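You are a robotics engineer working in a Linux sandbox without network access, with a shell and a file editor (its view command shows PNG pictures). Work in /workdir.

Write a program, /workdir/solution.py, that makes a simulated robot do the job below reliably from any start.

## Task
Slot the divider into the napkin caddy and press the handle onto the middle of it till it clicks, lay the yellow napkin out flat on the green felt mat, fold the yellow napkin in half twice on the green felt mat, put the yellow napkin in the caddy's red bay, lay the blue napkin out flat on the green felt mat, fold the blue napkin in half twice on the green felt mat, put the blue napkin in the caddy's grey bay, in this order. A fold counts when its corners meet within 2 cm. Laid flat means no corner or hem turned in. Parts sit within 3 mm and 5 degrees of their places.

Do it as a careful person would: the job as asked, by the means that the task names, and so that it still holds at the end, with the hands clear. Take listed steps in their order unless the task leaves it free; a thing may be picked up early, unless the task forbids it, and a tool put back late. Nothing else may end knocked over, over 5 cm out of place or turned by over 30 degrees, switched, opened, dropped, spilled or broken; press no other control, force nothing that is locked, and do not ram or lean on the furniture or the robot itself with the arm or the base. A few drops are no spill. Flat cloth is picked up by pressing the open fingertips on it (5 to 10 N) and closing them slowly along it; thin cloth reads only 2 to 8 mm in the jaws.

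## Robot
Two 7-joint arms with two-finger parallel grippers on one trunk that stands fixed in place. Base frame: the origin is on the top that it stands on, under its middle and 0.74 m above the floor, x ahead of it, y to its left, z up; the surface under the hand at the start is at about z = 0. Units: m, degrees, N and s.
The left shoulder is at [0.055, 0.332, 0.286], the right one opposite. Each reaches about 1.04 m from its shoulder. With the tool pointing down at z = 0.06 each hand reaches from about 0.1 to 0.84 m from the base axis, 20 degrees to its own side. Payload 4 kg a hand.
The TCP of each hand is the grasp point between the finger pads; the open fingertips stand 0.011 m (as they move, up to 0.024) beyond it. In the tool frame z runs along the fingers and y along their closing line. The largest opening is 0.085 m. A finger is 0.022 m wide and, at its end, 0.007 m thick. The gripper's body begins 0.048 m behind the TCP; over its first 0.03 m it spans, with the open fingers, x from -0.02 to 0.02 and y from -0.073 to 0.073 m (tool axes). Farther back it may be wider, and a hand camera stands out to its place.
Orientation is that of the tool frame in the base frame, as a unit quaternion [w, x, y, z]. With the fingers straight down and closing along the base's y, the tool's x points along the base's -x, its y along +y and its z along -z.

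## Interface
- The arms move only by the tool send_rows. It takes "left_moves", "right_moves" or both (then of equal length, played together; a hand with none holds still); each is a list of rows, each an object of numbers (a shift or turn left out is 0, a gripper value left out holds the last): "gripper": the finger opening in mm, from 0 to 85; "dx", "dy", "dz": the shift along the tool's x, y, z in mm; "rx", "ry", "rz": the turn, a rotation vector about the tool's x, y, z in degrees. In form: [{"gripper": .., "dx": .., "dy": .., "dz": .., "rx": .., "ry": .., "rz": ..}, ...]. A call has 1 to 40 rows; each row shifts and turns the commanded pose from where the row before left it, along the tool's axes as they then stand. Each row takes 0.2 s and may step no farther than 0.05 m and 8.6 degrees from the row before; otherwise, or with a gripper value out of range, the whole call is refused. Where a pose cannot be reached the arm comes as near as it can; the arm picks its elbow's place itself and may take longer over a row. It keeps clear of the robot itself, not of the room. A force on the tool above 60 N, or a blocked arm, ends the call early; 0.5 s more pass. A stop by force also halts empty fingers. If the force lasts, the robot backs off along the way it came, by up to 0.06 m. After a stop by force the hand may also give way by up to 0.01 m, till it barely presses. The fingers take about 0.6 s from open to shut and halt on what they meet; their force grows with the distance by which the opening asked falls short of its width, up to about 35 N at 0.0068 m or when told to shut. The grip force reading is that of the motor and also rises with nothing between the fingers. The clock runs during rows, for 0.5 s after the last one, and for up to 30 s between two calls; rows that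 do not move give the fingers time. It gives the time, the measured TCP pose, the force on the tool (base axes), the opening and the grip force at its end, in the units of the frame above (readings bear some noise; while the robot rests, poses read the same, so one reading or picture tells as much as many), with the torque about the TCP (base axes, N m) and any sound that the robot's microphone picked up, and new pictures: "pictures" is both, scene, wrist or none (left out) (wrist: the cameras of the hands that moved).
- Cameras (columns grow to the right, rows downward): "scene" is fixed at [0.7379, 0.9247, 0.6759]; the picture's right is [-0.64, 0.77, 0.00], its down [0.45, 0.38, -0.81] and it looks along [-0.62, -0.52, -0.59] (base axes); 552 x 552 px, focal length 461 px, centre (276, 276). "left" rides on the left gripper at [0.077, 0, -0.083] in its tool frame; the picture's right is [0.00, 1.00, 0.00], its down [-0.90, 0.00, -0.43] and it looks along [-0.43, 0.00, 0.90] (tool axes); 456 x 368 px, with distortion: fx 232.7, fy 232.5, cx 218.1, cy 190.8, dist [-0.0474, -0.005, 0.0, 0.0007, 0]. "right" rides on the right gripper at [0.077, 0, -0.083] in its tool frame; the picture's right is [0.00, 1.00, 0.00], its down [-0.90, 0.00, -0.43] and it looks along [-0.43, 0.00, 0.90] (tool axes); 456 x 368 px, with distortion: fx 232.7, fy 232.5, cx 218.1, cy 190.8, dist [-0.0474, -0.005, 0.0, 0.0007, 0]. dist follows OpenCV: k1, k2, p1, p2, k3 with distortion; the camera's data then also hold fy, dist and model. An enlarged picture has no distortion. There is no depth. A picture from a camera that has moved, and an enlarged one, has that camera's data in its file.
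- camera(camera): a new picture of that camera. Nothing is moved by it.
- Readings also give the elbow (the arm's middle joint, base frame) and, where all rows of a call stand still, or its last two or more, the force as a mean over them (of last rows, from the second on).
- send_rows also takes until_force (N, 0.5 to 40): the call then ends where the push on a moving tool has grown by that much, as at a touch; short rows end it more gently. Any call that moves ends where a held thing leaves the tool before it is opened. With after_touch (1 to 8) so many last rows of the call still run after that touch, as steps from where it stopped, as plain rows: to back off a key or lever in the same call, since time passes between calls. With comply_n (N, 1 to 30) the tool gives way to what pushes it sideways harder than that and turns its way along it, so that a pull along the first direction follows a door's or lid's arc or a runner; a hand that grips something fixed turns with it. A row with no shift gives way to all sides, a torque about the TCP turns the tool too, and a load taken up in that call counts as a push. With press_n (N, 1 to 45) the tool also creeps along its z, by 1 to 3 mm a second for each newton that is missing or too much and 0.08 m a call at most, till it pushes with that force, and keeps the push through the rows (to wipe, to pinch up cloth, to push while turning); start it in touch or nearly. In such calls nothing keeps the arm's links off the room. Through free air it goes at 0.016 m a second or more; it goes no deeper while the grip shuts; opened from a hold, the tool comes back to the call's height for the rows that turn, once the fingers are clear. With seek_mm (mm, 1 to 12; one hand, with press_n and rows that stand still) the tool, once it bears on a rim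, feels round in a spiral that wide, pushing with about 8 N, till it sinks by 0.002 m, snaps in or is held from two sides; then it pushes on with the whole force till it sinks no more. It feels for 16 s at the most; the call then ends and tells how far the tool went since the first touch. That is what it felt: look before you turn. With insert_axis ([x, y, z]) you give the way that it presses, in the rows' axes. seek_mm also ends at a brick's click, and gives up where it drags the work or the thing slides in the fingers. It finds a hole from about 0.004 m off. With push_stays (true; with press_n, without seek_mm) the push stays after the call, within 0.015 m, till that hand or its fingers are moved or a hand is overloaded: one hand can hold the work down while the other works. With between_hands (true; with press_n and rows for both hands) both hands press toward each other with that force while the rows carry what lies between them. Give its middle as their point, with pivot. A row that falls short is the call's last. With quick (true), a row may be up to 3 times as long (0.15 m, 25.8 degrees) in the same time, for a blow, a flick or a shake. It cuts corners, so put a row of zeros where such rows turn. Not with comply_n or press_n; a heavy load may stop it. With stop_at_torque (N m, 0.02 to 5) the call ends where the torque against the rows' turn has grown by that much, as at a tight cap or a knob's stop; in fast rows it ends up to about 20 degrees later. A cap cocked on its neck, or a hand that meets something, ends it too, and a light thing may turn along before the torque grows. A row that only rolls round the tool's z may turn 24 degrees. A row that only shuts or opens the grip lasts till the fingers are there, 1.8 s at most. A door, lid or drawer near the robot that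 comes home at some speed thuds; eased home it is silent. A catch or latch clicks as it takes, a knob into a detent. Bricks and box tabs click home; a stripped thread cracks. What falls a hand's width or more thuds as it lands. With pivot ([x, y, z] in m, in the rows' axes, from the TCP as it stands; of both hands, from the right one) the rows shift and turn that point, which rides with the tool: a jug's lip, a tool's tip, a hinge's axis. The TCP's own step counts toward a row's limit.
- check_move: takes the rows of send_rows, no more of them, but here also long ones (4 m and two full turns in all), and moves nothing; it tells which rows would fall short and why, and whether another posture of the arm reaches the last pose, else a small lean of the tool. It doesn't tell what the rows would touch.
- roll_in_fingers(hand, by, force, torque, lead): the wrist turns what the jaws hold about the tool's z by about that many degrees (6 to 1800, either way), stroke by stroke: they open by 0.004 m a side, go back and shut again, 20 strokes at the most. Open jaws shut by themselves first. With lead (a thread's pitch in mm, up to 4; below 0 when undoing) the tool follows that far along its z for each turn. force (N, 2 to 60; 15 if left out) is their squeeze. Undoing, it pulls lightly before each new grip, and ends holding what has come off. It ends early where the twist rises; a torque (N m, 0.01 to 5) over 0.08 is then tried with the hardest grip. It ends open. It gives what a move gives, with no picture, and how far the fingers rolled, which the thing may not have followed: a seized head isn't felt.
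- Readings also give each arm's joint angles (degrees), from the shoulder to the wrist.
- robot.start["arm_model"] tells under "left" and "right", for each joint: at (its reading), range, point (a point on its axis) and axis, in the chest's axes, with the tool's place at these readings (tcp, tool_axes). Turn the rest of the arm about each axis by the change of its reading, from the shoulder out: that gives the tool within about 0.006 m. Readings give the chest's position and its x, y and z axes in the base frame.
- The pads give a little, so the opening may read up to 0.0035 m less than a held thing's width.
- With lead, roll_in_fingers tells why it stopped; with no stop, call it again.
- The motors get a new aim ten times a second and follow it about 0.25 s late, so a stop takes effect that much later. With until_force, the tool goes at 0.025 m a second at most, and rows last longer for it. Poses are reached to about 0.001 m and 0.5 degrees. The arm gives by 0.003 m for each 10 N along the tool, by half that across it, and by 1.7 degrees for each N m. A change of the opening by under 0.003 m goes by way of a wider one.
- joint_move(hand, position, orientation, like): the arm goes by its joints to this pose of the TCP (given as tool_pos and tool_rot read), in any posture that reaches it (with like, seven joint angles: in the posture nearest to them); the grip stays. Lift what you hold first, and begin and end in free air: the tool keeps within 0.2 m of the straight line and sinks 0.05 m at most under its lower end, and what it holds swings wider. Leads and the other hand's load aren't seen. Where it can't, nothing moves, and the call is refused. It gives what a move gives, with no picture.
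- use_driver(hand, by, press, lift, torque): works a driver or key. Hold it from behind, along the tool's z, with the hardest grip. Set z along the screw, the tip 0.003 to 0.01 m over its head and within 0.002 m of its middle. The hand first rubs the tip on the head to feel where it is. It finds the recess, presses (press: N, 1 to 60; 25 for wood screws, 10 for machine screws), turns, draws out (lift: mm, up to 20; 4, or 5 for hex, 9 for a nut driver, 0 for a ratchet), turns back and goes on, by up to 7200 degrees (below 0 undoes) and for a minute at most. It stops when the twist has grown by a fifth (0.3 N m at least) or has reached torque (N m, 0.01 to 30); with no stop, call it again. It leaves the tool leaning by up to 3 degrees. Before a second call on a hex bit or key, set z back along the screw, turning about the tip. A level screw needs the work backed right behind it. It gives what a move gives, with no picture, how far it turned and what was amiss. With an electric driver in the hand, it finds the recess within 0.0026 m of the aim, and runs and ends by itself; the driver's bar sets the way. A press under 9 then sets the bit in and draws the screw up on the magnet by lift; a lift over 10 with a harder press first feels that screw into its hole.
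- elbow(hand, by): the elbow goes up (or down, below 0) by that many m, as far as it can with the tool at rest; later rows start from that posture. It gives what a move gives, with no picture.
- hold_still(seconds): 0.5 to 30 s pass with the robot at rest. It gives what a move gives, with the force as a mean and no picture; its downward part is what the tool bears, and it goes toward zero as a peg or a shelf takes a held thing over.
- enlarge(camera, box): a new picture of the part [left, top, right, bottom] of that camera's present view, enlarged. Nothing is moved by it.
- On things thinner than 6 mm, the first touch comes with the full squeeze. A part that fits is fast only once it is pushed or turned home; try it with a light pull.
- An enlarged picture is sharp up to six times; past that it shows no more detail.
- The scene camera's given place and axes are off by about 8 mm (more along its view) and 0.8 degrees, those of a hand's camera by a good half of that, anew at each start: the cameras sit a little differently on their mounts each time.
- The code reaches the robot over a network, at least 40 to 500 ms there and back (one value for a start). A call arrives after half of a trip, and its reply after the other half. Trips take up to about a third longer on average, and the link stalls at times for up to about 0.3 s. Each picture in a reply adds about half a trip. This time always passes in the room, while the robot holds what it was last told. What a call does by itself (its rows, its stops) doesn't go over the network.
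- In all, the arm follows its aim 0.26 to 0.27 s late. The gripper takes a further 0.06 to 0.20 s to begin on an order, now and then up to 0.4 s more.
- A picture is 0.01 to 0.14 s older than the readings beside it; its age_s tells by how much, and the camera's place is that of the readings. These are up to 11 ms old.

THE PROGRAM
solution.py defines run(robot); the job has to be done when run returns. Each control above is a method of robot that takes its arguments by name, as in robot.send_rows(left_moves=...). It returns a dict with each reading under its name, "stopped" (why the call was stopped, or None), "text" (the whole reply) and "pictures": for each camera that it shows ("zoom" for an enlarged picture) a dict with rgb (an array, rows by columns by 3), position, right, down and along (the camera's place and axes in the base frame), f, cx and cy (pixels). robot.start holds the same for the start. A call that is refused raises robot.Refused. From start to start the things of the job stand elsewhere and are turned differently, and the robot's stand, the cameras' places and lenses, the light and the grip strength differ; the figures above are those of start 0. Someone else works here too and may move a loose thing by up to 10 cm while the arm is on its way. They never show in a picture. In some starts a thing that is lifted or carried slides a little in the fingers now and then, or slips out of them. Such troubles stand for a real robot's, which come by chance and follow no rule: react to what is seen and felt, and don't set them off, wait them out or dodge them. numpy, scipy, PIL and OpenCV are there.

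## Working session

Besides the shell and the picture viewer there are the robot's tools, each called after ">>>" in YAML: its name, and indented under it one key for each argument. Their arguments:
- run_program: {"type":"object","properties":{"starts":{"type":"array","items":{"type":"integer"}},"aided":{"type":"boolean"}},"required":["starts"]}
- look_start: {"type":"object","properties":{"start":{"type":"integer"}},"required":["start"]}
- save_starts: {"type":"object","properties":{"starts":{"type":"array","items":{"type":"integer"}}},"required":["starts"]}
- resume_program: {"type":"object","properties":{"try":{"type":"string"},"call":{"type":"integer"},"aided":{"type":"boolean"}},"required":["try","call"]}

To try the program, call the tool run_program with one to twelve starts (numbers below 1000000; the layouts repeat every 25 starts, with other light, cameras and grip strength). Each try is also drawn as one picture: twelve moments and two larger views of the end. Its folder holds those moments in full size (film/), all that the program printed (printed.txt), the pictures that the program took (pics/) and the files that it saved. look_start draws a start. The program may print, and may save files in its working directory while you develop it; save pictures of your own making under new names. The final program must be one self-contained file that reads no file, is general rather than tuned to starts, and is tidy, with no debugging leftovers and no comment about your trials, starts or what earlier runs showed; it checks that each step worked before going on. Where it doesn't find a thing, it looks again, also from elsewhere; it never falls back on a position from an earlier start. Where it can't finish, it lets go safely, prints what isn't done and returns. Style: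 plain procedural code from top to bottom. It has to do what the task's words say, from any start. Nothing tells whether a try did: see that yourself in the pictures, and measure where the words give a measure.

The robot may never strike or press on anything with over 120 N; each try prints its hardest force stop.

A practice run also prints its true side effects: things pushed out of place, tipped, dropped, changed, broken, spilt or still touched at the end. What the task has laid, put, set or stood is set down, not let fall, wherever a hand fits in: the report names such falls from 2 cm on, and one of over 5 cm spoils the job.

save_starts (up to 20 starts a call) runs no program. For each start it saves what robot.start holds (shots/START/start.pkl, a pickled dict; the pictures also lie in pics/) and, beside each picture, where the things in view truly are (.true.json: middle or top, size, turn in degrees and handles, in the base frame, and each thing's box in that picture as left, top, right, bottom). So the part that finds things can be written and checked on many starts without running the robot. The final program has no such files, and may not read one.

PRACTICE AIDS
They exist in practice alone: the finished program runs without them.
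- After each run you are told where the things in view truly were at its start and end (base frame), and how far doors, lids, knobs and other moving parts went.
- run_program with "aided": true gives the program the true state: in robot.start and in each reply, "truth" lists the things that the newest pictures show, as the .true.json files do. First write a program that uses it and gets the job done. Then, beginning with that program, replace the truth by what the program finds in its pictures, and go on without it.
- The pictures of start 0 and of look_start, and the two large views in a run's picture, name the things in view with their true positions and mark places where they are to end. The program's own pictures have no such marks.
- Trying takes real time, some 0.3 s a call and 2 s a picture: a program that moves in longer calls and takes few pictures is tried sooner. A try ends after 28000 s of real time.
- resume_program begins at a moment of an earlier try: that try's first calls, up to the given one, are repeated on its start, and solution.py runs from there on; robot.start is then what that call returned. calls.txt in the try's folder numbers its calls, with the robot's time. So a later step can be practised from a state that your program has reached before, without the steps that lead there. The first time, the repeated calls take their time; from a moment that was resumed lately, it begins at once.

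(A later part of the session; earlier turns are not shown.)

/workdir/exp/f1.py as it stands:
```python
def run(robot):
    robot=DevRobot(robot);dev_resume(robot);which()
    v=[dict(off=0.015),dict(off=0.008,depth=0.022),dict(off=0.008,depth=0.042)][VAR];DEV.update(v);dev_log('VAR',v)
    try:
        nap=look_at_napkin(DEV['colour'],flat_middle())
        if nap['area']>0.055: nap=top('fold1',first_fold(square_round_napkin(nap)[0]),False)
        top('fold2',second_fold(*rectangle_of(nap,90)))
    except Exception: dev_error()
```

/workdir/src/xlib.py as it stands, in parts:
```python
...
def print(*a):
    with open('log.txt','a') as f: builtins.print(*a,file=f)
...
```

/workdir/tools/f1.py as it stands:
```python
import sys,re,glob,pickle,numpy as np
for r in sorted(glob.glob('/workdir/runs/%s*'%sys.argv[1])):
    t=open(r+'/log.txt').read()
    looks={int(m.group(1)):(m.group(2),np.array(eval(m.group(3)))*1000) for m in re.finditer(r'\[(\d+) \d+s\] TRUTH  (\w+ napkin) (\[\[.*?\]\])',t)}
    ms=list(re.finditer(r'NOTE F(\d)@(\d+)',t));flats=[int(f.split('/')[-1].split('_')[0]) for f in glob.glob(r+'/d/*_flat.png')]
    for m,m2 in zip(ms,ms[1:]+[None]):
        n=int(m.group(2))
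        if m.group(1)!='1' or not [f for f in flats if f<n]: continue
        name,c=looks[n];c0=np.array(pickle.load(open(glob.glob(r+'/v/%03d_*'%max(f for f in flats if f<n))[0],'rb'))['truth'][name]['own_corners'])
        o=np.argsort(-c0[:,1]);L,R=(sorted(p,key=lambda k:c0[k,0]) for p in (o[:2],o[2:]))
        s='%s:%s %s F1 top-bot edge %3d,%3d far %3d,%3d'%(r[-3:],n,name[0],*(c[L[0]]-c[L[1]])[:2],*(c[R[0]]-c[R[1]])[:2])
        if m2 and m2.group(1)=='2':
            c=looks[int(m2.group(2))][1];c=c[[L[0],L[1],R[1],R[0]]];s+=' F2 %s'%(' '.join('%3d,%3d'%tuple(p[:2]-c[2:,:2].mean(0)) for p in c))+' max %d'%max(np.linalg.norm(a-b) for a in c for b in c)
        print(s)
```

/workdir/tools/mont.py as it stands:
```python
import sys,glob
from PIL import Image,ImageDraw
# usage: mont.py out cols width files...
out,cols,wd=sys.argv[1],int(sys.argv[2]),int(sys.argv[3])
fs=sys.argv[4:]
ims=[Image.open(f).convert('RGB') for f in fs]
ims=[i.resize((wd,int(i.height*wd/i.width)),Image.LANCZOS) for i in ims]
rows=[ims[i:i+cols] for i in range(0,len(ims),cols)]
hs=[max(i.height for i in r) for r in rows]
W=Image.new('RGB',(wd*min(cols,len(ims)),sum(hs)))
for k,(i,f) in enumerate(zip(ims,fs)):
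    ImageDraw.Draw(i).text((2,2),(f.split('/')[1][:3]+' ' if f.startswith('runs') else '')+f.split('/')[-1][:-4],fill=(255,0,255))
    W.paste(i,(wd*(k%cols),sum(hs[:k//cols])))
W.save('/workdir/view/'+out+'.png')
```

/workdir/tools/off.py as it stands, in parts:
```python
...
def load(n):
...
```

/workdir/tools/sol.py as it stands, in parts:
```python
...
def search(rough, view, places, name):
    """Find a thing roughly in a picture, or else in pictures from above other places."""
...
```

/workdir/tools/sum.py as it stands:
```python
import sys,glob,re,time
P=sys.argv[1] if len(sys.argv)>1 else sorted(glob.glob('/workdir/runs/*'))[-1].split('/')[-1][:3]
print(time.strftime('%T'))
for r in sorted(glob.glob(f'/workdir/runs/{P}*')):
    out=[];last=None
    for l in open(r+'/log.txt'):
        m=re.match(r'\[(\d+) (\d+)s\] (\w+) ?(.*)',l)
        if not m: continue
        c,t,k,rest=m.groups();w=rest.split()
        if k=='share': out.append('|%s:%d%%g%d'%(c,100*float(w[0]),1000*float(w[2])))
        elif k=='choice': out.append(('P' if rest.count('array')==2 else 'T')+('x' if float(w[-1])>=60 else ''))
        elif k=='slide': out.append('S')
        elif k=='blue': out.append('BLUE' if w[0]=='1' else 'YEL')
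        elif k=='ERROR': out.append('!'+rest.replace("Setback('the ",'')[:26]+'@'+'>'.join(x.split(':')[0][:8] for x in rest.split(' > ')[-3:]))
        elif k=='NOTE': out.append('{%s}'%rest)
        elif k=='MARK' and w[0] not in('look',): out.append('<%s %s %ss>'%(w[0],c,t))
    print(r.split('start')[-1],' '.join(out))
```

```bash
cd /workdir && python3 tools/sum.py | sed 's/|[0-9]*:/|/g'; python3 tools/f1.py 071
```

```text
01:25:51
600 <step0 20 50s> <step1 60 150s> <step2 82 197s> |30%g181 T |23%g217 T |41%g158 P |91%g16 S |96%g12 S |96%g6 S |98%g4 {F1@160 11 13} {rect 1 133 266 g12} {depth 25} {W 0.003} {end 8 1 132} {F2@174 12} {rect 2 137 136 g5} S {PU 12} {W 0.002} {H 244 0.0012} <hang 189 497s> {L 177} {BAY 175} {rect 2 122 99 g15} {F2@209 211} {rect 2 233 100 g17} {rect 1 233 100 g17} |30%g190 P |42%g148 T |28%g153 P |56%g164 P |97%g16 S |98%g9 S |97%g11 S |98%g9 S |99%g9 S |97%g11 S |98%g5 {F1@323 17 22} {rect 1 134 259 g9} |46%g77 T |29%g208 P |52%g121 P !TimeoutError() fold_and_st@attempt>advance>dev_look
601 <step0 21 54s> <step1 60 157s> <step2 81 203s> |28%g201 T |34%g209 T |34%g196 P |38%g168 T |51%g118 P !Setback('stopped in row 14@shift>move>play |18%g243 T |35%g208 P |42%g159 P |82%g35 S |93%g19 S |94%g22 S |93%g20 S |97%g8 S |99%g5 {F1@243 2 23} {rect 1 133 262 g5} |46%g76 T |37%g189 P |45%g160 P |48%g148 P |40%g149 T |42%g171 P |57%g155 Px P |84%g49 S !TimeoutError() fold_and_st@attempt>advance>dev_look
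603 <step0 20 45s> <step1 60 137s> <step2 82 177s> |24%g220 T |60%g111 P |52%g179 Px P |89%g22 S |96%g9 S |96%g9 S |95%g7 S |98%g5 {F1@169 4 12} {rect 1 133 266 g9} {depth 25} {W 0.0133} {end 0 4 140} {F2@184 27} {rect 2 137 142 g11} S {PU 28} {W 0.0036} {H 194 0.0026} <hang 201 469s> {L 164} {BAY 171} {rect 2 137 131 g10} {F2@221 207} {rect 2 237 104 g37} {rect 1 237 104 g37} |30%g199 T |48%g164 P |96%g11 S |98%g7 S |99%g3 {F1@273 1 14} {rect 1 132 257 g4} {depth 33} {W 0.0035} {end 2 -11 148} {F2@288 58} {rect 2 140 138 g18} {rect 1 140 138 g18} |25%g196 T |42%g188 P |44%g164 P |47%g149 P |56%g150 P |44%g149 P |66%g105 P |89%g21 S |98%g4 {F1@398 8 12} {rect 1 132 258 g7} {depth 31} {W 0.0032} {end -8 0 134} {F2@412 29} {rect 2 134 131 g2} {rect 1 134 131 g2} |23%g204 T !TimeoutError() fold_and_st@attempt>advance>dev_look
604 <step0 20 46s> <step1 58 138s> <step2 81 180s> |27%g207 T |37%g153 P |60%g154 P |90%g21 S |98%g7 {F1@144 5 17} {rect 1 131 262 g13} {depth 28} {W 0.0025} {end 9 -5 135} {F2@158 25} {rect 2 134 138 g5} S {PU 24} {W 0.0035} {H 27 0.0034} <hang 174 425s> {L 21} {BAY 24} {rect 2 137 136 g7} <step3 183 438s> |35%g176 T !Setback('stopped in row 17@trail>move>play |29%g213 T |29%g197 P |36%g178 P |74%g80 Px P |88%g28 S |93%g18 S |95%g15 S |93%g14 S |94%g17 S |96%g16 Px P |93%g18 S |93%g21 S |94%g18 S !Setback('that part of the @flatten_>stroke_o>slide |94%g18 S |94%g17 S |94%g19 Px P |94%g19 S |95%g16 S |92%g25 S |91%g22 S |96%g12 S !TimeoutError() fold_and_st@attempt>advance>dev_look
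605 <step0 21 47s> <step1 59 139s> <step2 81 179s> |28%g188 T |46%g127 P |52%g169 P |89%g22 S |97%g9 S |96%g10 S |97%g7 S |98%g5 S |99%g5 {F1@178 4 6} {rect 1 133 269 g11} {depth 24} {W 0.002} {end 6 0 135} {F2@192 10} {rect 2 135 139 g4} S {PU 10} {W 0.0023} {H 174 0.0023} <hang 208 475s> {L 141} {BAY 148} {rect 2 137 132 g17} {F2@228 210} {rect 2 224 97 g18} {rect 1 224 97 g18} |29%g196 T |35%g154 P |63%g138 P |88%g28 S |97%g13 S |97%g8 S |98%g9 S |98%g8 S |98%g7 {F1@318 15 21} {rect 1 133 271 g6} |47%g142 P |37%g199 P !right hand has no cloth') @spread_b>pinch>check_ho |36%g197 P |42%g173 P |45%g157 T !Setback('stopped in row 12@trail>move>play |34%g190 T |28%g226 T !TimeoutError() fold_and_st@attempt>advance>dev_look
609 <step0 20 56s> <step1 59 170s> <step2 81 222s> |25%g190 P |33%g186 T !left hand has no cloth') o@trail>pinch>check_ho |33%g212 T |37%g137 P |60%g161 P |82%g46 S |97%g6 {F1@170 6 11} {rect 1 136 264 g12} {depth 29} {W 0.0023} {end 7 3 134} {F2@184 23} {rect 2 141 142 g8} S {PU 24} {W 0.0027} {H 197 0.0025} <hang 200 577s> {L 155} {BAY 170} {rect 2 142 135 g11} {F2@223 265} {rect 2 236 115 g27} {rect 1 236 115 g27} |34%g186 T |43%g169 P |48%g179 P |86%g35 S |97%g12 S |96%g9 S |98%g6 S |98%g5 {F1@307 5 17} {rect 1 130 271 g8} {depth 27} {W 0.002} {end 12 -7 146} {F2@321 36} {rect 2 135 136 g8} {rect 1 135 136 g8} |24%g198 T !TimeoutError() fold_and_st@attempt>advance>dev_look
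611 <step0 21 49s> <step1 59 144s> <step2 82 188s> |30%g197 P |35%g182 P |55%g138 P !Setback('stopped in row 3 @spread_b>move>play |55%g154 P |88%g29 S |96%g8 S |98%g5 {F1@167 5 20} {rect 1 131 268 g11} |47%g143 T |43%g167 P |46%g148 P |50%g150 P |48%g147 P |85%g45 S |98%g17 S |98%g19 S |98%g17 S |98%g18 S |99%g17 P |92%g21 S |98%g17 S |98%g18 S |98%g17 S |99%g17 S |99%g16 P |91%g17 S |97%g9 S |99%g7 {F1@365 2 21} {rect 1 131 269 g7} |47%g79 P !right hand has no cloth') @spread_b>pinch>check_ho |43%g157 P !TimeoutError() fold_and_st@attempt>advance>dev_look
613 <step0 20 45s> <step1 60 138s> <step2 82 179s> |26%g188 T !left hand has no cloth') f@<lambda>>trail>check_ho |26%g189 T |36%g146 P |44%g168 P |93%g22 S |97%g15 S |96%g14 S |98%g8 S |98%g6 {F1@180 12 21} {rect 1 129 264 g10} |45%g152 P |51%g147 T |35%g139 P |56%g174 P |91%g20 S |98%g9 S |98%g8 S |98%g9 S |98%g8 S |98%g8 {F1@284 10 11} {rect 1 134 268 g8} {depth 27} {W 0.0018} {end 6 3 134} {F2@298 12} {rect 2 137 141 g3} S {PU 13} {W 0.0021} {H 214 0.0021} <hang 313 766s> {L 173} {BAY 180} {rect 2 135 137 g5} {F2@333 242} {rect 2 234 115 g50} {rect 1 234 115 g50} |31%g196 T |25%g210 P |56%g145 P |94%g17 S |97%g11 S !TimeoutError() fold_and_st@attempt>advance>dev_look
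616 !left hand fell short of it@survey>travel>play !left hand fell short of it@survey>travel>play !left hand fell short of it@survey>travel>play !left hand fell short of it@survey>travel>play !left hand fell short of it@survey>travel>play !left hand fell short of it@Setback(>travel>play
618 <step0 21 46s> <step1 59 138s> <step2 81 178s> |29%g203 T |33%g149 P |72%g114 P |48%g181 P |43%g184 P |47%g160 P |87%g27 S |96%g9 S |97%g9 S |98%g4 S |98%g8 {F1@212 12 20} {rect 1 135 268 g5} |48%g141 P |35%g208 P |44%g155 P |49%g138 P |48%g154 P !right hand has no cloth') @spread_b>pinch>check_ho |46%g163 T |45%g131 P |50%g182 Px T |39%g175 P |62%g146 P |89%g23 S |96%g11 S |95%g12 S |97%g6 S |98%g4 {F1@384 14 17} {rect 1 134 272 g4} {depth 25} {W 0.0017} {end 1 -3 131} {F2@398 15} {rect 2 136 141 g3} S {PU 17} {W 0.004} {H 64 0.0033} <hang 414 1039s> {L 25} {BAY 23} {rect 2 139 136 g3} <step3 423 1052s> !TimeoutError() fold_and_st@attempt>advance>dev_look
619 <step0 20 46s> <step1 59 139s> <step2 81 180s> |29%g178 T |40%g148 P |51%g166 P !right hand has no cloth') @spread_b>pinch>check_ho |50%g177 P |53%g162 T |49%g179 P |76%g75 P |94%g17 S |96%g9 S |98%g6 {F1@201 5 8} {rect 1 129 271 g11} {depth 27} {W 0.003} {end 5 0 129} {F2@215 16} {rect 2 133 136 g4} S {PU 20} {W 0.0036} {H 30 0.0032} <hang 231 577s> {L 17} {BAY 24} {rect 2 142 133 g5} <step3 240 590s> |34%g181 Tx T |58%g143 P |48%g179 P |45%g163 P |50%g179 P |93%g21 S |97%g10 S |97%g6 S |98%g4 {F1@344 3 25} {rect 1 129 266 g8} |45%g147 T |45%g159 T |45%g196 P !TimeoutError() fold_and_st@attempt>advance>dev_look
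624 <step0 21 47s> <step1 59 137s> !Setback('stopped in row 6 @press_ha>move>play <step2 95 199s> |28%g187 T |37%g137 P |50%g169 T |58%g100 P !right hand has no cloth') @spread_b>pinch>check_ho |57%g134 P |53%g174 Px Px T |46%g145 P |59%g163 P |89%g25 S |98%g11 S |98%g6 S |99%g4 {F1@235 14 14} {rect 1 135 260 g11} {depth 31} {W 0.0033} {end -6 15 126} {F2@249 37} {rect 2 134 139 g8} {rect 1 134 139 g8} |24%g203 T |27%g213 T |38%g176 P |52%g164 Px P |91%g21 S |95%g15 S |96%g19 S |96%g20 S |96%g9 S |98%g5 {F1@351 6 11} {rect 1 130 268 g19} {depth 27} {W 0.0029} {end -5 -6 133} {F2@365 41} {rect 2 133 137 g7} {rect 1 133 137 g7} |24%g200 T |36%g167 T !TimeoutError() fold_and_st@attempt>advance>dev_look
600:160 y F1 top-bot edge  -8,  8 far  -9, -7 F2  -8,  0   3, -3   2, -3  -2,  3 max 12
600:323 y F1 top-bot edge  10, 14 far  10, -5
601:243 y F1 top-bot edge  11, 12 far   1, -2
603:169 y F1 top-bot edge   1,  9 far  -4, -3 F2  -3,  8   9, -4  10, -9 -10,  9 max 27
603:273 y F1 top-bot edge  -8, 11 far  -1,  1 F2 -16,-23   0,-42   9,-15  -9, 15 max 58
603:398 y F1 top-bot edge   3, 12 far   5,  0 F2 -13, -4   6,-26   3,  0  -3,  0 max 29
604:144 y F1 top-bot edge   5, 17 far   5,  2 F2  -3,  0  -2,-23   3, -2  -3,  2 max 25
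605:178 y F1 top-bot edge  -1,  4 far   6,  1 F2   0, -2   4, -5   4,  0  -4,  0 max 10
605:318 y F1 top-bot edge  14,  6 far  15, -8
609:170 y F1 top-bot edge   4, 11 far   1,  3 F2   7,  2   1, -4   8, -8  -8,  8 max 23
609:307 y F1 top-bot edge  -2, 14 far  -5, -1 F2   4, -1  10,-18   8,-13  -8, 13 max 36
611:167 y F1 top-bot edge  10, 13 far  -5,  3
611:365 y F1 top-bot edge   1, 21 far   2, -1
613:180 y F1 top-bot edge  16, 12 far   8, -2
613:284 y F1 top-bot edge   4, 11 far   9,  5 F2  -1,  4   0, -8   5, -1  -5,  1 max 12
618:212 y F1 top-bot edge   4,  9 far  -3, -4
618:384 y F1 top-bot edge  12, 11 far  10,  2 F2   1,  0   5,-11   5,  0  -5,  0 max 15
619:201 y F1 top-bot edge   3, -7 far   5,  3 F2   9, -2   1,  0   6,  0  -6,  0 max 16
619:344 b F1 top-bot edge  15, 15 far  -3, -1
624:235 y F1 top-bot edge   5, 14 far  11, -1 F2   8,-26   9,-18  12, -5 -12,  5 max 37
624:351 y F1 top-bot edge  -9,  4 far  -5, -4 F2  -4,-29   0,-39   0,  0   0,  0 max 41
```

```bash
cd /workdir && f(){ d=runs/071_start$1/d; p=$(ls $d/*_pushed.png|head -1); n=$(basename $p|cut -c1-3); s=$(ls $d/*_shut.png | awk -F/ -v n=$n '$4>n'|head -1); h=$(ls $d/*_hang.png | awk -F/ -v n=$n '$4>n'|head -1); echo $p $s $h; }; python3 tools/mont.py a 6 265 $(f 600) $(f 605) $(f 613) $(f 609) $(f 603) $(f 604) $(f 618) $(f 619)
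```

```text
(no output)
```

View /workdir/view/a.png

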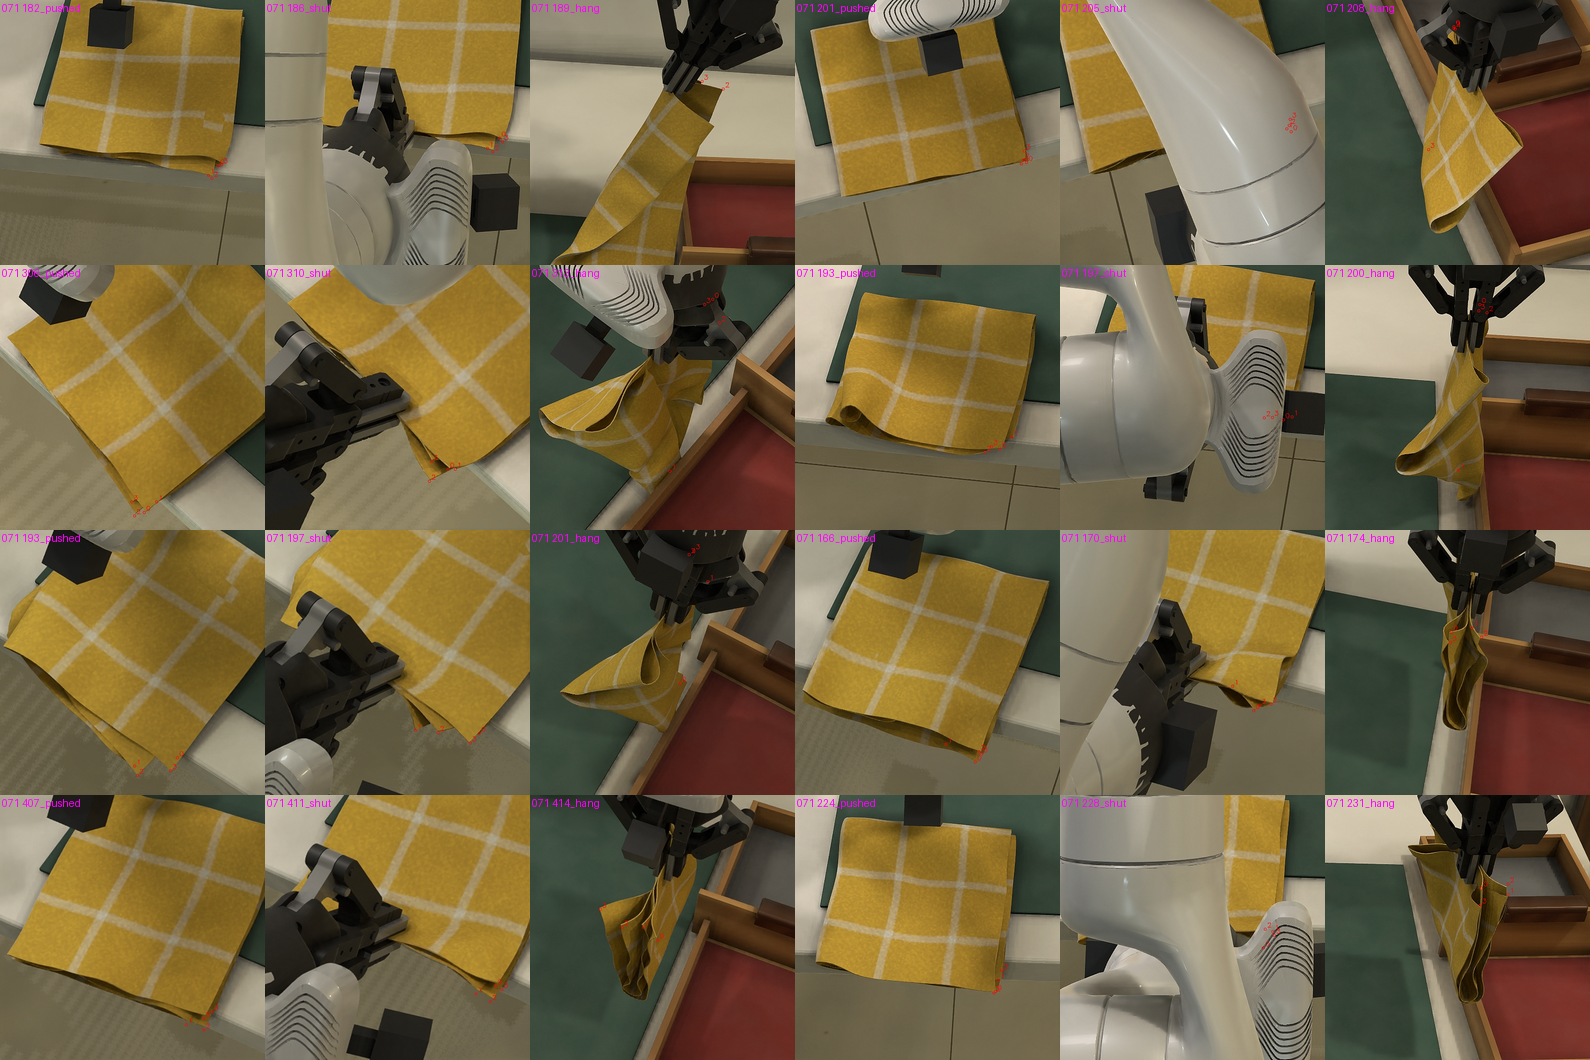

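```bash
cd /workdir && cat > /tmp/ov.py <<'E'
import re,glob,numpy as np,pickle,sys
for r in sorted(glob.glob('/workdir/runs/%s*'%sys.argv[1])):
    t=open(r+'/log.txt').read()
    st=sorted(glob.glob(r+'/state_*'))
    if not st: continue
    s=pickle.load(open(st[0],'rb'));front=s['front']
    for m in re.finditer(r'\[(\d+) \d+s\] TRUTH  \w+ napkin (\[\[.*?\]\]).*\n.*NOTE (PU|H|L|BAY) (.*)',t):
        c=np.array(eval(m.group(2)))
        if m.group(3)=='PU': print(r[-3:],m.group(1),'PU',m.group(4),'x',(1000*(c[:,0]-front)).round(),'z',1000*c[:,2],'W',re.search(r'NOTE W (.*)',t[m.end():]).group(1),'H',re.search(r'NOTE H (.*)',t[m.end():]).group(1))
E
python3 /tmp/ov.py 071; python3 /tmp/ov.py 068;  sed -n 203,208p runs/071_start605/calls.log | cut -c1-150; sed -n 1,12p runs/071_start616/calls.log | cut -c1-260; python3 tools/mont.py a 4 390 runs/071_start604/d/17*_laid.png runs/071_start604/d/18*_bay.png runs/071_start618/d/4*_laid.png runs/071_start618/d/4*_bay.png runs/071_start619/d/2*_laid.png runs/071_start619/d/2*_bay.png runs/068_start507/d/135_underl.png runs/068_start507/d/137_upl.png
```

```text
600 182 PU 12 x [-3.  5.  7. -4.] z [1. 1. 1. 1.] W 0.002 H 244 0.0012
603 193 PU 28 x [ 5. 19. 25. 13.] z [  1. -11.  -2.   0.] W 0.0036 H 194 0.0026
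604 166 PU 24 x [29. 27. 27. 24.] z [-16.  -6.  -3. -12.] W 0.0035 H 27 0.0034
605 201 PU 10 x [14. 14. 12.  5.] z [3. 3. 4. 3.] W 0.0023 H 174 0.0023
609 193 PU 24 x [24.  7. 24. 18.] z [12.  7.  7.  7.] W 0.0027 H 197 0.0025
613 306 PU 13 x [16.  7. 20. 16.] z [6. 2. 1. 3.] W 0.0021 H 214 0.0021
618 407 PU 17 x [12. 16. 14.  2.] z [11.  1.  0.  1.] W 0.004 H 64 0.0033
619 224 PU 20 x [26. 24. 32. 12.] z [-5.  6.  2.  0.] W 0.0036 H 30 0.0032
503 120 PU 61 x [ 20.  21. -28.  17.] z [-5. -6.  4.  1.] W 0.0024 H 166 0.0024
507 132 PU 25 x [21. -2. -4. 10.] z [4. 5. 6. 4.] W 0.0025 H 26 0.0018
512 175 PU 36 x [ 7. 17. -5. -9.] z [  1. -11.   3.   3.] W 0.0015 H 262 0.0015
514 149 PU 29 x [12.  9. 20. 13.] z [ 4. -1. -3.  2.] W 0.004 H 52 0.0028
520 111 PU 23 x [22. -1. -0.  4.] z [4. 7. 9. 8.] W 0.0015 H 271 0.0015
523 134 PU 56 x [ 9. -3.  8. -8.] z [5. 1. 6. 3.] W 0.0043 H 238 0.0022
277 659.8 smooth>slide>touch_down [3] {'press_n': 3.5} L 374.5,500.0,28.3 w0.1 F-1.2,-0.1,3.6 j37/-19 R 368.1,257.2,28.4 w0.0 F0.4,0.3,2.5 j64/-5  
278 662.0 smooth>slide>move [8] {'press_n': 3.5} L 404.9,517.9,25.5 w0.1 F0.2,0.5,0.0 j40/-20 R 405.4,268.8,25.4 w0.0 F-0.2,0.2,0.8 j69/-5  
279 663.8 smooth>slide>move [6]  L 403.7,518.1,81.9 w0.1 F-0.4,0.0,0.3 j33/-25 R 404.6,269.9,81.7 w0.0 F0.3,0.1,-0.5 j66/-5  
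280 668.0 look_at_napkin>look_down>travel [18]  L 209.8,555.1,323.4 w85.4 F-0.2,-0.5,-0.2 j13/-36 R 347.8,-100.4,240.4 w85.2 F-0.7,0.2,-0.1 j13/-22  
283 672.5 slide>touch_down>travel [15]  L 165.0,526.8,82.0 w0.0 F0.3,0.7,0.4 j24/-28 R 170.0,276.3,81.8 w0.0 F0.1,0.5,0.6 j55/-8  
284 674.3 slide>touch_down>move [6]  L 161.4,526.9,29.2 w0.0 F0.1,-0.8,0.1 j34/-15 R 165.0,276.5,30.3 w0.0 F-0.2,-1.7,0.8 j61/-12  
1 4.7 <lambda>>survey>travel [29]  L 317.3,612.0,278.8 w85.3 F1.2,0.3,0.1 j-35/-90 R 364.5,-54.5,248.5 w85.1 F-0.7,-0.1,1.2 j17/14  {'left hand out of reach, approached as far as the arm can': 'row 17 (row 17: joint 1 at its end (1 is at the shoulder); short b
2 6.9 <genexpr>>attempt>clear_hands [7]  L 317.4,611.8,278.9 w85.3 F0.1,0.4,-0.1 j-35/-90 R 364.6,-54.4,248.4 w85.1 F-0.1,-0.5,-0.3 j17/14  
3 8.0 <lambda>>survey>travel [14]  L 317.3,614.2,280.5 w85.3 F0.2,-0.2,-0.3 j-32/-93 R 362.8,-58.7,247.2 w85.1 F0.0,-0.7,-0.8 j16/14  {'left hand out of reach, approached as far as the arm can': 'row 2 (row 2: joint 1 at its end (1 is at the shoulder); short b
4 10.2 <genexpr>>attempt>clear_hands [7]  L 317.3,614.2,280.5 w85.3 F0.2,-0.6,-0.2 j-32/-93 R 362.9,-58.7,247.2 w85.1 F-0.1,-0.1,0.1 j16/14  
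5 11.4 <lambda>>survey>travel [14]  L 315.1,616.6,278.2 w85.3 F0.5,0.1,-0.1 j-37/-87 R 362.3,-62.8,246.7 w85.1 F-0.1,-0.2,0.7 j16/15  {'left hand out of reach, approached as far as the arm can': 'row 2 (row 2: joint 1 at its end (1 is at the shoulder); short b
6 13.5 <genexpr>>attempt>clear_hands [7]  L 315.2,616.6,278.3 w85.3 F-0.3,0.2,-0.4 j-37/-87 R 362.4,-62.7,247.0 w85.1 F-0.2,0.3,0.5 j16/15  
7 14.5 <lambda>>survey>travel [13]  L 315.1,617.5,279.5 w85.3 F0.1,0.7,-0.6 j-40/-83 R 362.4,-63.8,246.8 w85.1 F-0.2,-0.2,1.1 j16/15  {'left hand out of reach, approached as far as the arm can': 'row 1 (row 1: joint 1 at its end (1 is at the shoulder); short b
8 16.6 <genexpr>>attempt>clear_hands [7]  L 315.0,618.5,279.5 w85.3 F-0.7,0.4,0.2 j-40/-83 R 362.5,-63.9,246.8 w85.1 F0.0,0.0,1.0 j16/15  
9 17.8 <lambda>>survey>travel [13]  L 314.4,620.3,279.6 w85.3 F0.4,-0.1,-0.2 j-40/-83 R 361.1,-67.2,246.5 w85.1 F-0.1,-0.2,-0.8 j15/16  {'left hand out of reach, approached as far as the arm can': 'row 2 (row 2: joint 1 at its end (1 is at the shoulder); short
10 20.0 <genexpr>>attempt>clear_hands [7]  L 314.4,620.2,279.6 w85.3 F-0.1,-0.3,0.1 j-40/-83 R 361.2,-67.2,246.6 w85.1 F0.0,0.0,0.2 j15/16  
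11 21.1 attempt>travel [13]  L 312.4,622.7,280.1 w85.3 F-0.2,0.8,0.1 j-33/-91 R 358.5,-69.6,246.4 w85.1 F-0.3,0.3,-0.3 j15/16  {'left hand out of reach, approached as far as the arm can': 'row 2 (row 2: joint 1 at its end (1 is at the shoulder); short by 0.012
12 23.3 attempt>clear_hands [7]  L 312.4,622.6,279.9 w85.3 F-0.4,0.0,0.9 j-33/-91 R 358.6,-69.7,246.4 w85.1 F-0.6,-0.3,0.2 j15/16  
```

View /workdir/view/a.png

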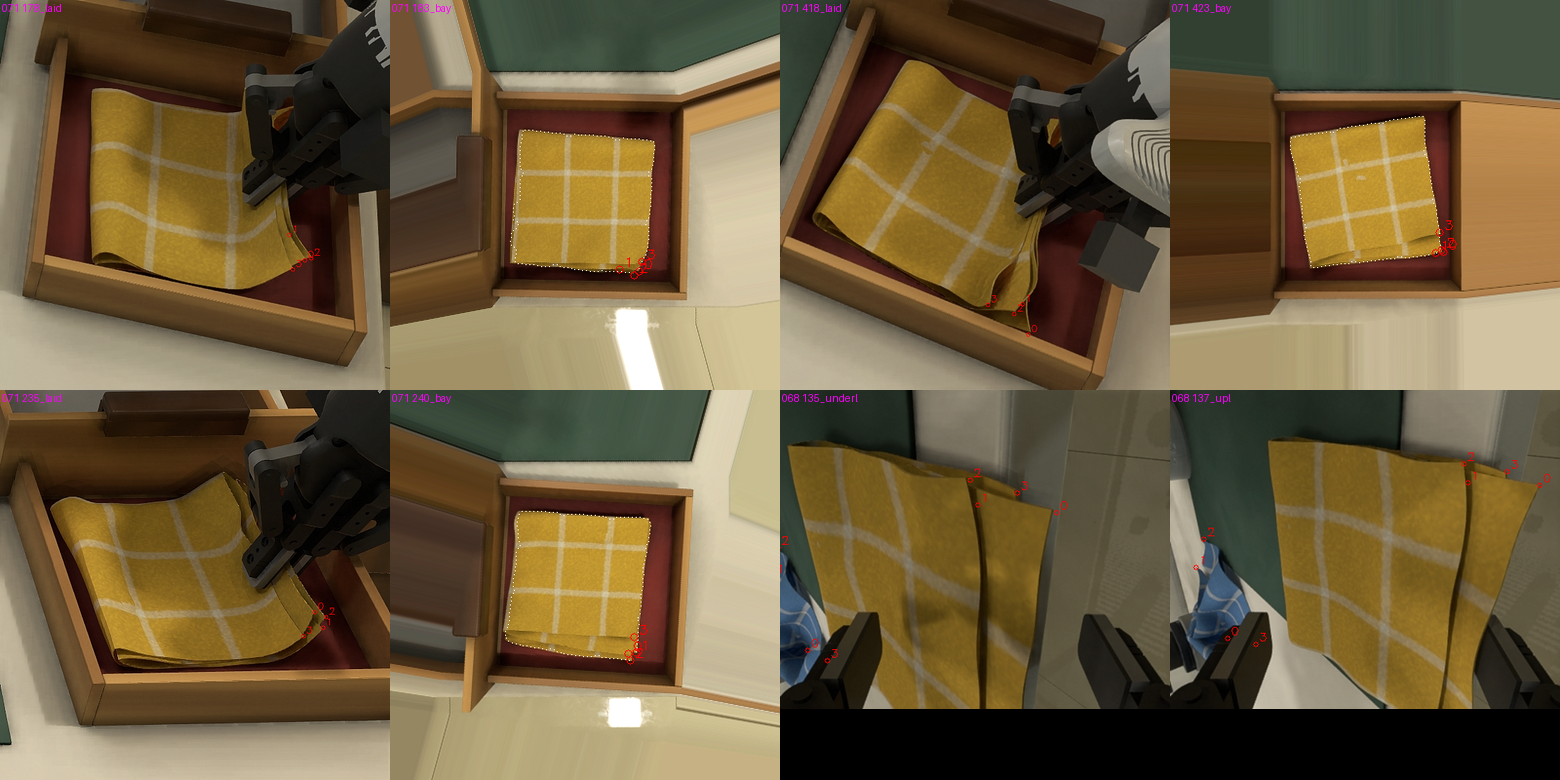

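```bash
cd /workdir && cat > /tmp/ov.py <<'E'
import re,glob,numpy as np,pickle,sys
for r in sorted(glob.glob('/workdir/runs/%s*'%sys.argv[1])):
    t=open(r+'/log.txt').read();calls=open(r+'/calls.log').read().split('\n')
    st=sorted(glob.glob(r+'/state_*'))
    if not st: continue
    s=pickle.load(open(st[0],'rb'));front=s['front'];flats=[int(f.split('/')[-1].split('_')[0]) for f in glob.glob(r+'/d/*_flat.png')]
    for m in re.finditer(r'\[(\d+) \d+s\] TRUTH  (\w+ napkin) (\[\[.*?\]\]) \S+ (\S+) (\[.*\])\n(?:.*MARK.*\n)?.*NOTE (F2|PU|H|L|BAY)',t):
        c=np.array(eval(m.group(3)))*1000;n=int(m.group(1));ce=np.array(eval(m.group(5)))*1000
        c0=np.array(pickle.load(open(glob.glob(r+'/v/%03d_*'%max(f for f in flats if f<n))[0],'rb'))['truth'][m.group(2)]['own_corners'])
        o=np.argsort(-c0[:,1]);L,R=(sorted(p,key=lambda k:c0[k,0]) for p in (o[:2],o[2:]));c=c[[L[0],L[1],R[1],R[0]]]
        if m.group(6)=='F2': f2=c;fc=ce;tz=m.group(4)
        if m.group(6)=='PU':
            mv=[l.split(' L ')[1].split(' ')[0] for l in calls if 'slide' in l and n-6<int(l.split()[0])<n-1]
            print(r[-3:],n,'d',' '.join('%3d,%3d'%tuple(x[:2]) for x in c-f2),'centre',fc[0],(ce-fc)[:2].round(),'top',tz,m.group(4),mv[-2:])
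E
python3 /tmp/ov.py 071;python3 /tmp/ov.py 068; grep -E "^(17[5-9]|18[0-2]) " runs/071_start600/calls.log | cut -c1-150
```

```text
600 182 d  43,  7  42,  5  41,  2  38,  2 centre 368.0 [42.  2.] top 0.026 0.024 ['277.8,279.5,22.0', '360.7,280.1,21.1']
603 193 d  73, -8  73,-10  66,-13  72,-10 centre 354.0 [67. -4.] top 0.028 0.023 ['356.6,332.4,21.2', '351.1,332.5,57.2']
604 166 d  73, -3  72, -4  68, -4  70, -5 centre 365.0 [73. -2.] top 0.028 0.019 ['274.6,284.0,21.8', '359.3,283.4,21.5']
605 201 d  59, -5  57, -4  57, -5  57, -5 centre 313.0 [56. -2.] top 0.02 0.022 ['304.5,338.6,21.5', '303.6,338.4,56.7']
609 193 d  65, -7  65, -7  64, -7  63, -7 centre 314.0 [59. -3.] top 0.033 0.029 ['303.6,330.9,21.4', '301.2,330.8,53.8']
613 306 d  61,-13  59,-12  58,-13  56,-11 centre 364.0 [51. -5.] top 0.024 0.029 ['271.8,286.4,21.6', '355.2,286.3,21.7']
618 407 d  62, 11  62, 12  60, 12  58, 10 centre 358.0 [67.  6.] top 0.02 0.022 ['355.6,327.2,21.1', '354.2,328.1,45.1']
619 224 d  74, -7  74, -7  71, -8  69, -5 centre 309.0 [70. -5.] top 0.024 0.028 ['308.7,336.5,21.4', '306.2,336.1,48.6']
503 120 d  70,-14  66,-15  64,-16  74, -2 centre 370.0 [52.  0.] top 0.044 0.044 ['353.7,329.1,21.7', '354.2,328.9,40.7']
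507 132 d  45, -2  44,  0  44, -2  43, -2 centre 373.0 [44. -1.] top 0.023 0.021 ['283.0,284.5,21.8', '346.1,283.2,21.3']
512 175 d  53, -9  54,-11  47,-20  57,-14 centre 318.0 [45. -3.] top 0.055 0.056 ['227.2,329.2,21.9', '300.0,333.5,21.1']
514 149 d  62,  8  62, 10  59, 10  59,  8 centre 368.0 [66.  5.] top 0.031 0.032 ['279.6,277.3,21.6', '365.8,278.3,21.2']
520 111 d  43, -1  43, -1  43, -3  44, -1 centre 372.0 [42. -1.] top 0.023 0.022 ['341.6,286.4,21.7', '341.8,287.4,46.3']
523 134 d  67,  7  65,  5  65,  5  64,  5 centre 310.0 [66.  4.] top 0.038 0.037 ['315.8,330.2,21.3', '315.5,330.4,47.5']
175 462.5 slide>touch_down>travel [11]  L 290.7,279.1,83.7 w70.0 F0.1,-0.4,0.3 j29/-11 R 350.6,-100.4,243.5 w70.4 F0.1,-0.6,-0.1 j13/-15  
176 464.5 slide>touch_down>move [6]  L 281.5,280.1,31.9 w70.0 F-0.5,-0.2,0.7 j36/-10  
177 465.9 push_to_edge>slide>touch_down [3] {'press_n': 5} L 279.8,279.8,27.0 w70.0 F-0.5,-0.8,0.0 j37/-10  
178 467.3 push_to_edge>slide>touch_down [3] {'press_n': 5} L 277.9,279.5,22.2 w70.0 F0.4,0.1,-0.6 j38/-9  
179 468.7 push_to_edge>slide>touch_down [3] {'press_n': 5} L 277.8,279.5,22.0 w70.6 F-0.8,-0.4,6.7 j38/-9  
180 472.6 push_to_edge>slide>move [16] {'press_n': 5} L 360.7,280.1,21.1 w71.5 F-8.9,0.1,12.1 j43/-9  
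181 474.7 push_to_edge>slide>move [6]  L 348.4,280.6,79.3 w70.0 F-0.6,0.7,-0.5 j34/-10  
```

```bash
cd /workdir && cat > /tmp/sh.py <<'E'
import sys,re,glob,pickle,numpy as np
rows=[]
for r in sorted(glob.glob('/workdir/runs/071*')+glob.glob('/workdir/runs/068*')):
    t=open(r+'/log.txt').read();calls=open(r+'/calls.log').read().split('\n')
    looks={int(m.group(1)):(m.group(2),np.array(eval(m.group(3)))*1000) for m in re.finditer(r'\[(\d+) \d+s\] TRUTH  (\w+ napkin) (\[\[.*?\]\])',t)}
    flats=[int(f.split('/')[-1].split('_')[0]) for f in glob.glob(r+'/d/*_flat.png')]
    for m in re.finditer(r'NOTE F1@(\d+)',t):
        n=int(m.group(1))
        if not [f for f in flats if f<n]: continue
        fl=max(f for f in flats if f<n)
        name,c=looks[n];v=pickle.load(open(glob.glob(r+'/v/%03d_*'%fl)[0],'rb'));c0=np.array(v['truth'][name]['own_corners'])*1000
        o=np.argsort(-c0[:,1]);L,R=(sorted(p,key=lambda k:c0[k,0]) for p in (o[:2],o[2:]))
        d=lambda a,b:np.linalg.norm(c0[a]-c0[b])
        e,f=(c[L[0]]-c[L[1]])[:2],(c[R[0]]-c[R[1]])[:2]
        pin=[l for l in calls if l and fl<int(l.split()[0])<n and 'first_fold>pinch ' in l][0]
        P=[np.array(eval(x)) for x in re.findall(r' [LR] (\S+)',pin)];W=re.findall(r' w(\S+)',pin)
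        off=[(P[0]-(c0[L[0]]+c0[L[1]])/2)[:2],(P[1]-(c0[R[0]]+c0[R[1]])/2)[:2]]
        org=v['mat'][0]*1000+[222,-25,0]
        print(r[-3:],n,L[0],'diag %3d'%(d(L[0],R[1])-d(L[1],R[0])),'sides %d %d %d %d'%(d(L[0],L[1]),d(R[0],R[1]),d(L[0],R[0]),d(L[1],R[1])),'pin %2d,%3d %2d,%3d'%(*off[0],*off[1]),*W,'gam %3d'%((e[0]+f[0])/2+(e[1]-f[1])/2),'| Lt,Lb,Rt,Rb',' '.join('%4d,%3d,%3d'%tuple(c[k]-org) for k in (L[0],L[1])),' '.join('%4d,%3d'%tuple((c[k]-org)[:2]) for k in (R[0],R[1])))
E
python3 /tmp/sh.py;  python3 tools/mont.py a 7 225 runs/071*/d/*_fold1.png
```

```text
503 95 3 diag   3 sides 276 277 270 268 pin  0,-19  0, 14 2.0 1.8 gam   7 | Lt,Lb,Rt,Rb   26,  0,-22   21,-13,-32 -237,  3 -235,  2
507 107 2 diag   8 sides 275 276 267 274 pin -1,-14 -1, 15 1.8 2.4 gam   8 | Lt,Lb,Rt,Rb   24,  0,-18   24, -8,-19 -236,  0 -244,  1
512 150 3 diag  -4 sides 276 275 276 273 pin -1,-20  0, 17 2.0 1.8 gam  -1 | Lt,Lb,Rt,Rb   11,-10,-32   14,-14,-39 -230, -1 -227, -2
514 124 0 diag   6 sides 278 272 269 269 pin -1,-18  0, 15 4.5 1.8 gam   7 | Lt,Lb,Rt,Rb   21, -5,-39   20,-15,-40 -221,  1 -227, -1
520 84 2 diag  12 sides 274 275 269 274 pin  3,-18 -1, 15 2.4 2.3 gam   7 | Lt,Lb,Rt,Rb   27,  0,-18   24, -2,-16 -237,  1 -246,  0
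523 108 0 diag   0 sides 276 278 273 272 pin  0,-19  2, 15 3.8 2.6 gam  11 | Lt,Lb,Rt,Rb   32, -9,-34   24,-22,-38 -226,  2 -228,  1
600 160 3 diag  -3 sides 275 275 277 274 pin -3,-21  0, 19 2.1 5.3 gam  -1 | Lt,Lb,Rt,Rb   19, -7,-18   27,-15,-25 -247,-14 -238, -7
600 323 0 diag  21 sides 271 267 264 270 pin  0,-19 -5,  9 2.1 3.7 gam  19 | Lt,Lb,Rt,Rb   21, -2,-30   11,-16,-35 -226, -6 -236, -1
601 243 3 diag   1 sides 277 276 270 275 pin -4,-19  0, 17 2.0 2.3 gam  13 | Lt,Lb,Rt,Rb   29,  0,-16   18,-11,-33 -236,  1 -237,  3
603 169 3 diag   0 sides 276 278 275 274 pin  0,-22  0, 15 4.4 3.6 gam   4 | Lt,Lb,Rt,Rb   19, -3,-24   18,-12,-33 -242, -7 -238, -4
603 273 1 diag   0 sides 277 276 275 274 pin -1,-19  2, 19 4.1 4.5 gam   0 | Lt,Lb,Rt,Rb   13, -2,-29   21,-13,-33 -236,  1 -235,  0
603 398 2 diag   5 sides 274 268 273 273 pin -1,-19 -1, 17 5.0 1.8 gam  10 | Lt,Lb,Rt,Rb   18, -2,-31   15,-14,-33 -234, -2 -239, -2
604 144 2 diag   7 sides 273 273 270 273 pin -5,-17  0, 17 3.8 2.0 gam  12 | Lt,Lb,Rt,Rb   22, -2,-27   17,-19,-30 -235,  0 -240, -1
605 178 2 diag   4 sides 276 278 273 277 pin -1,-19 -1, 19 2.4 2.1 gam   4 | Lt,Lb,Rt,Rb   18, -2,-23   19, -6,-25 -238,  2 -244,  1
605 318 0 diag  23 sides 275 271 266 271 pin  0,-14 -5, 16 3.1 2.1 gam  21 | Lt,Lb,Rt,Rb   28,  0,-20   14, -6,-23 -230, -4 -245,  3
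609 170 0 diag   0 sides 277 272 275 263 pin  0,-18  0, 13 1.8 2.0 gam   6 | Lt,Lb,Rt,Rb   27, -2,-27   23,-13,-28 -234,  1 -235, -1
609 307 1 diag  -6 sides 272 278 272 271 pin -5,-17 -1, 17 2.2 1.9 gam   4 | Lt,Lb,Rt,Rb   30, -2, -5   32,-16,-16 -242,  2 -237,  3
611 167 3 diag  -5 sides 277 276 273 276 pin -1,-20  2, 17 2.2 1.9 gam   7 | Lt,Lb,Rt,Rb   30,  0,-20   20,-13,-33 -240,  5 -235,  2
611 365 2 diag   5 sides 277 277 273 271 pin  0,-15  0, 18 5.8 2.0 gam  12 | Lt,Lb,Rt,Rb   29,  0,-14   28,-21,-16 -239,  2 -241,  3
613 180 2 diag   5 sides 270 273 265 274 pin -6,-18 -3, 15 4.2 1.9 gam  19 | Lt,Lb,Rt,Rb   28, -6,-25   12,-18,-33 -233,  0 -241,  1
613 284 0 diag  12 sides 277 274 269 279 pin  1,-21 -1, 16 1.6 1.7 gam   9 | Lt,Lb,Rt,Rb   30, -1,-20   26,-12,-20 -236, -1 -245, -6
618 212 1 diag -13 sides 269 276 271 273 pin -6,-17 -1, 18 4.4 3.2 gam   7 | Lt,Lb,Rt,Rb   32, -3, -7   28,-12,-25 -240,  0 -237,  4
618 384 0 diag  12 sides 275 277 273 275 pin -2,-20 -2, 17 1.8 2.0 gam  15 | Lt,Lb,Rt,Rb   31, -1,-17   19,-12,-23 -233,  1 -243,  0
619 201 2 diag  -1 sides 277 275 276 274 pin  1,-18  0, 17 3.9 1.9 gam  -1 | Lt,Lb,Rt,Rb   29,-11,-23   26, -4,-20 -236,  1 -241, -1
619 344 1 diag   4 sides 276 278 275 272 pin  0,-19  0, 17 1.8 1.9 gam  14 | Lt,Lb,Rt,Rb   32,  0,-18   17,-15,-32 -238,  1 -235,  2
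624 235 0 diag  14 sides 276 274 271 274 pin  0,-19  0, 16 4.0 2.4 gam  15 | Lt,Lb,Rt,Rb   19, -3,-33   14,-17,-32 -227,  0 -238,  0
624 351 1 diag  -1 sides 272 276 274 274 pin -4,-20  0, 20 2.2 2.0 gam  -3 | Lt,Lb,Rt,Rb   13,-10,-24   22,-14,-30 -241,  0 -236,  3
```

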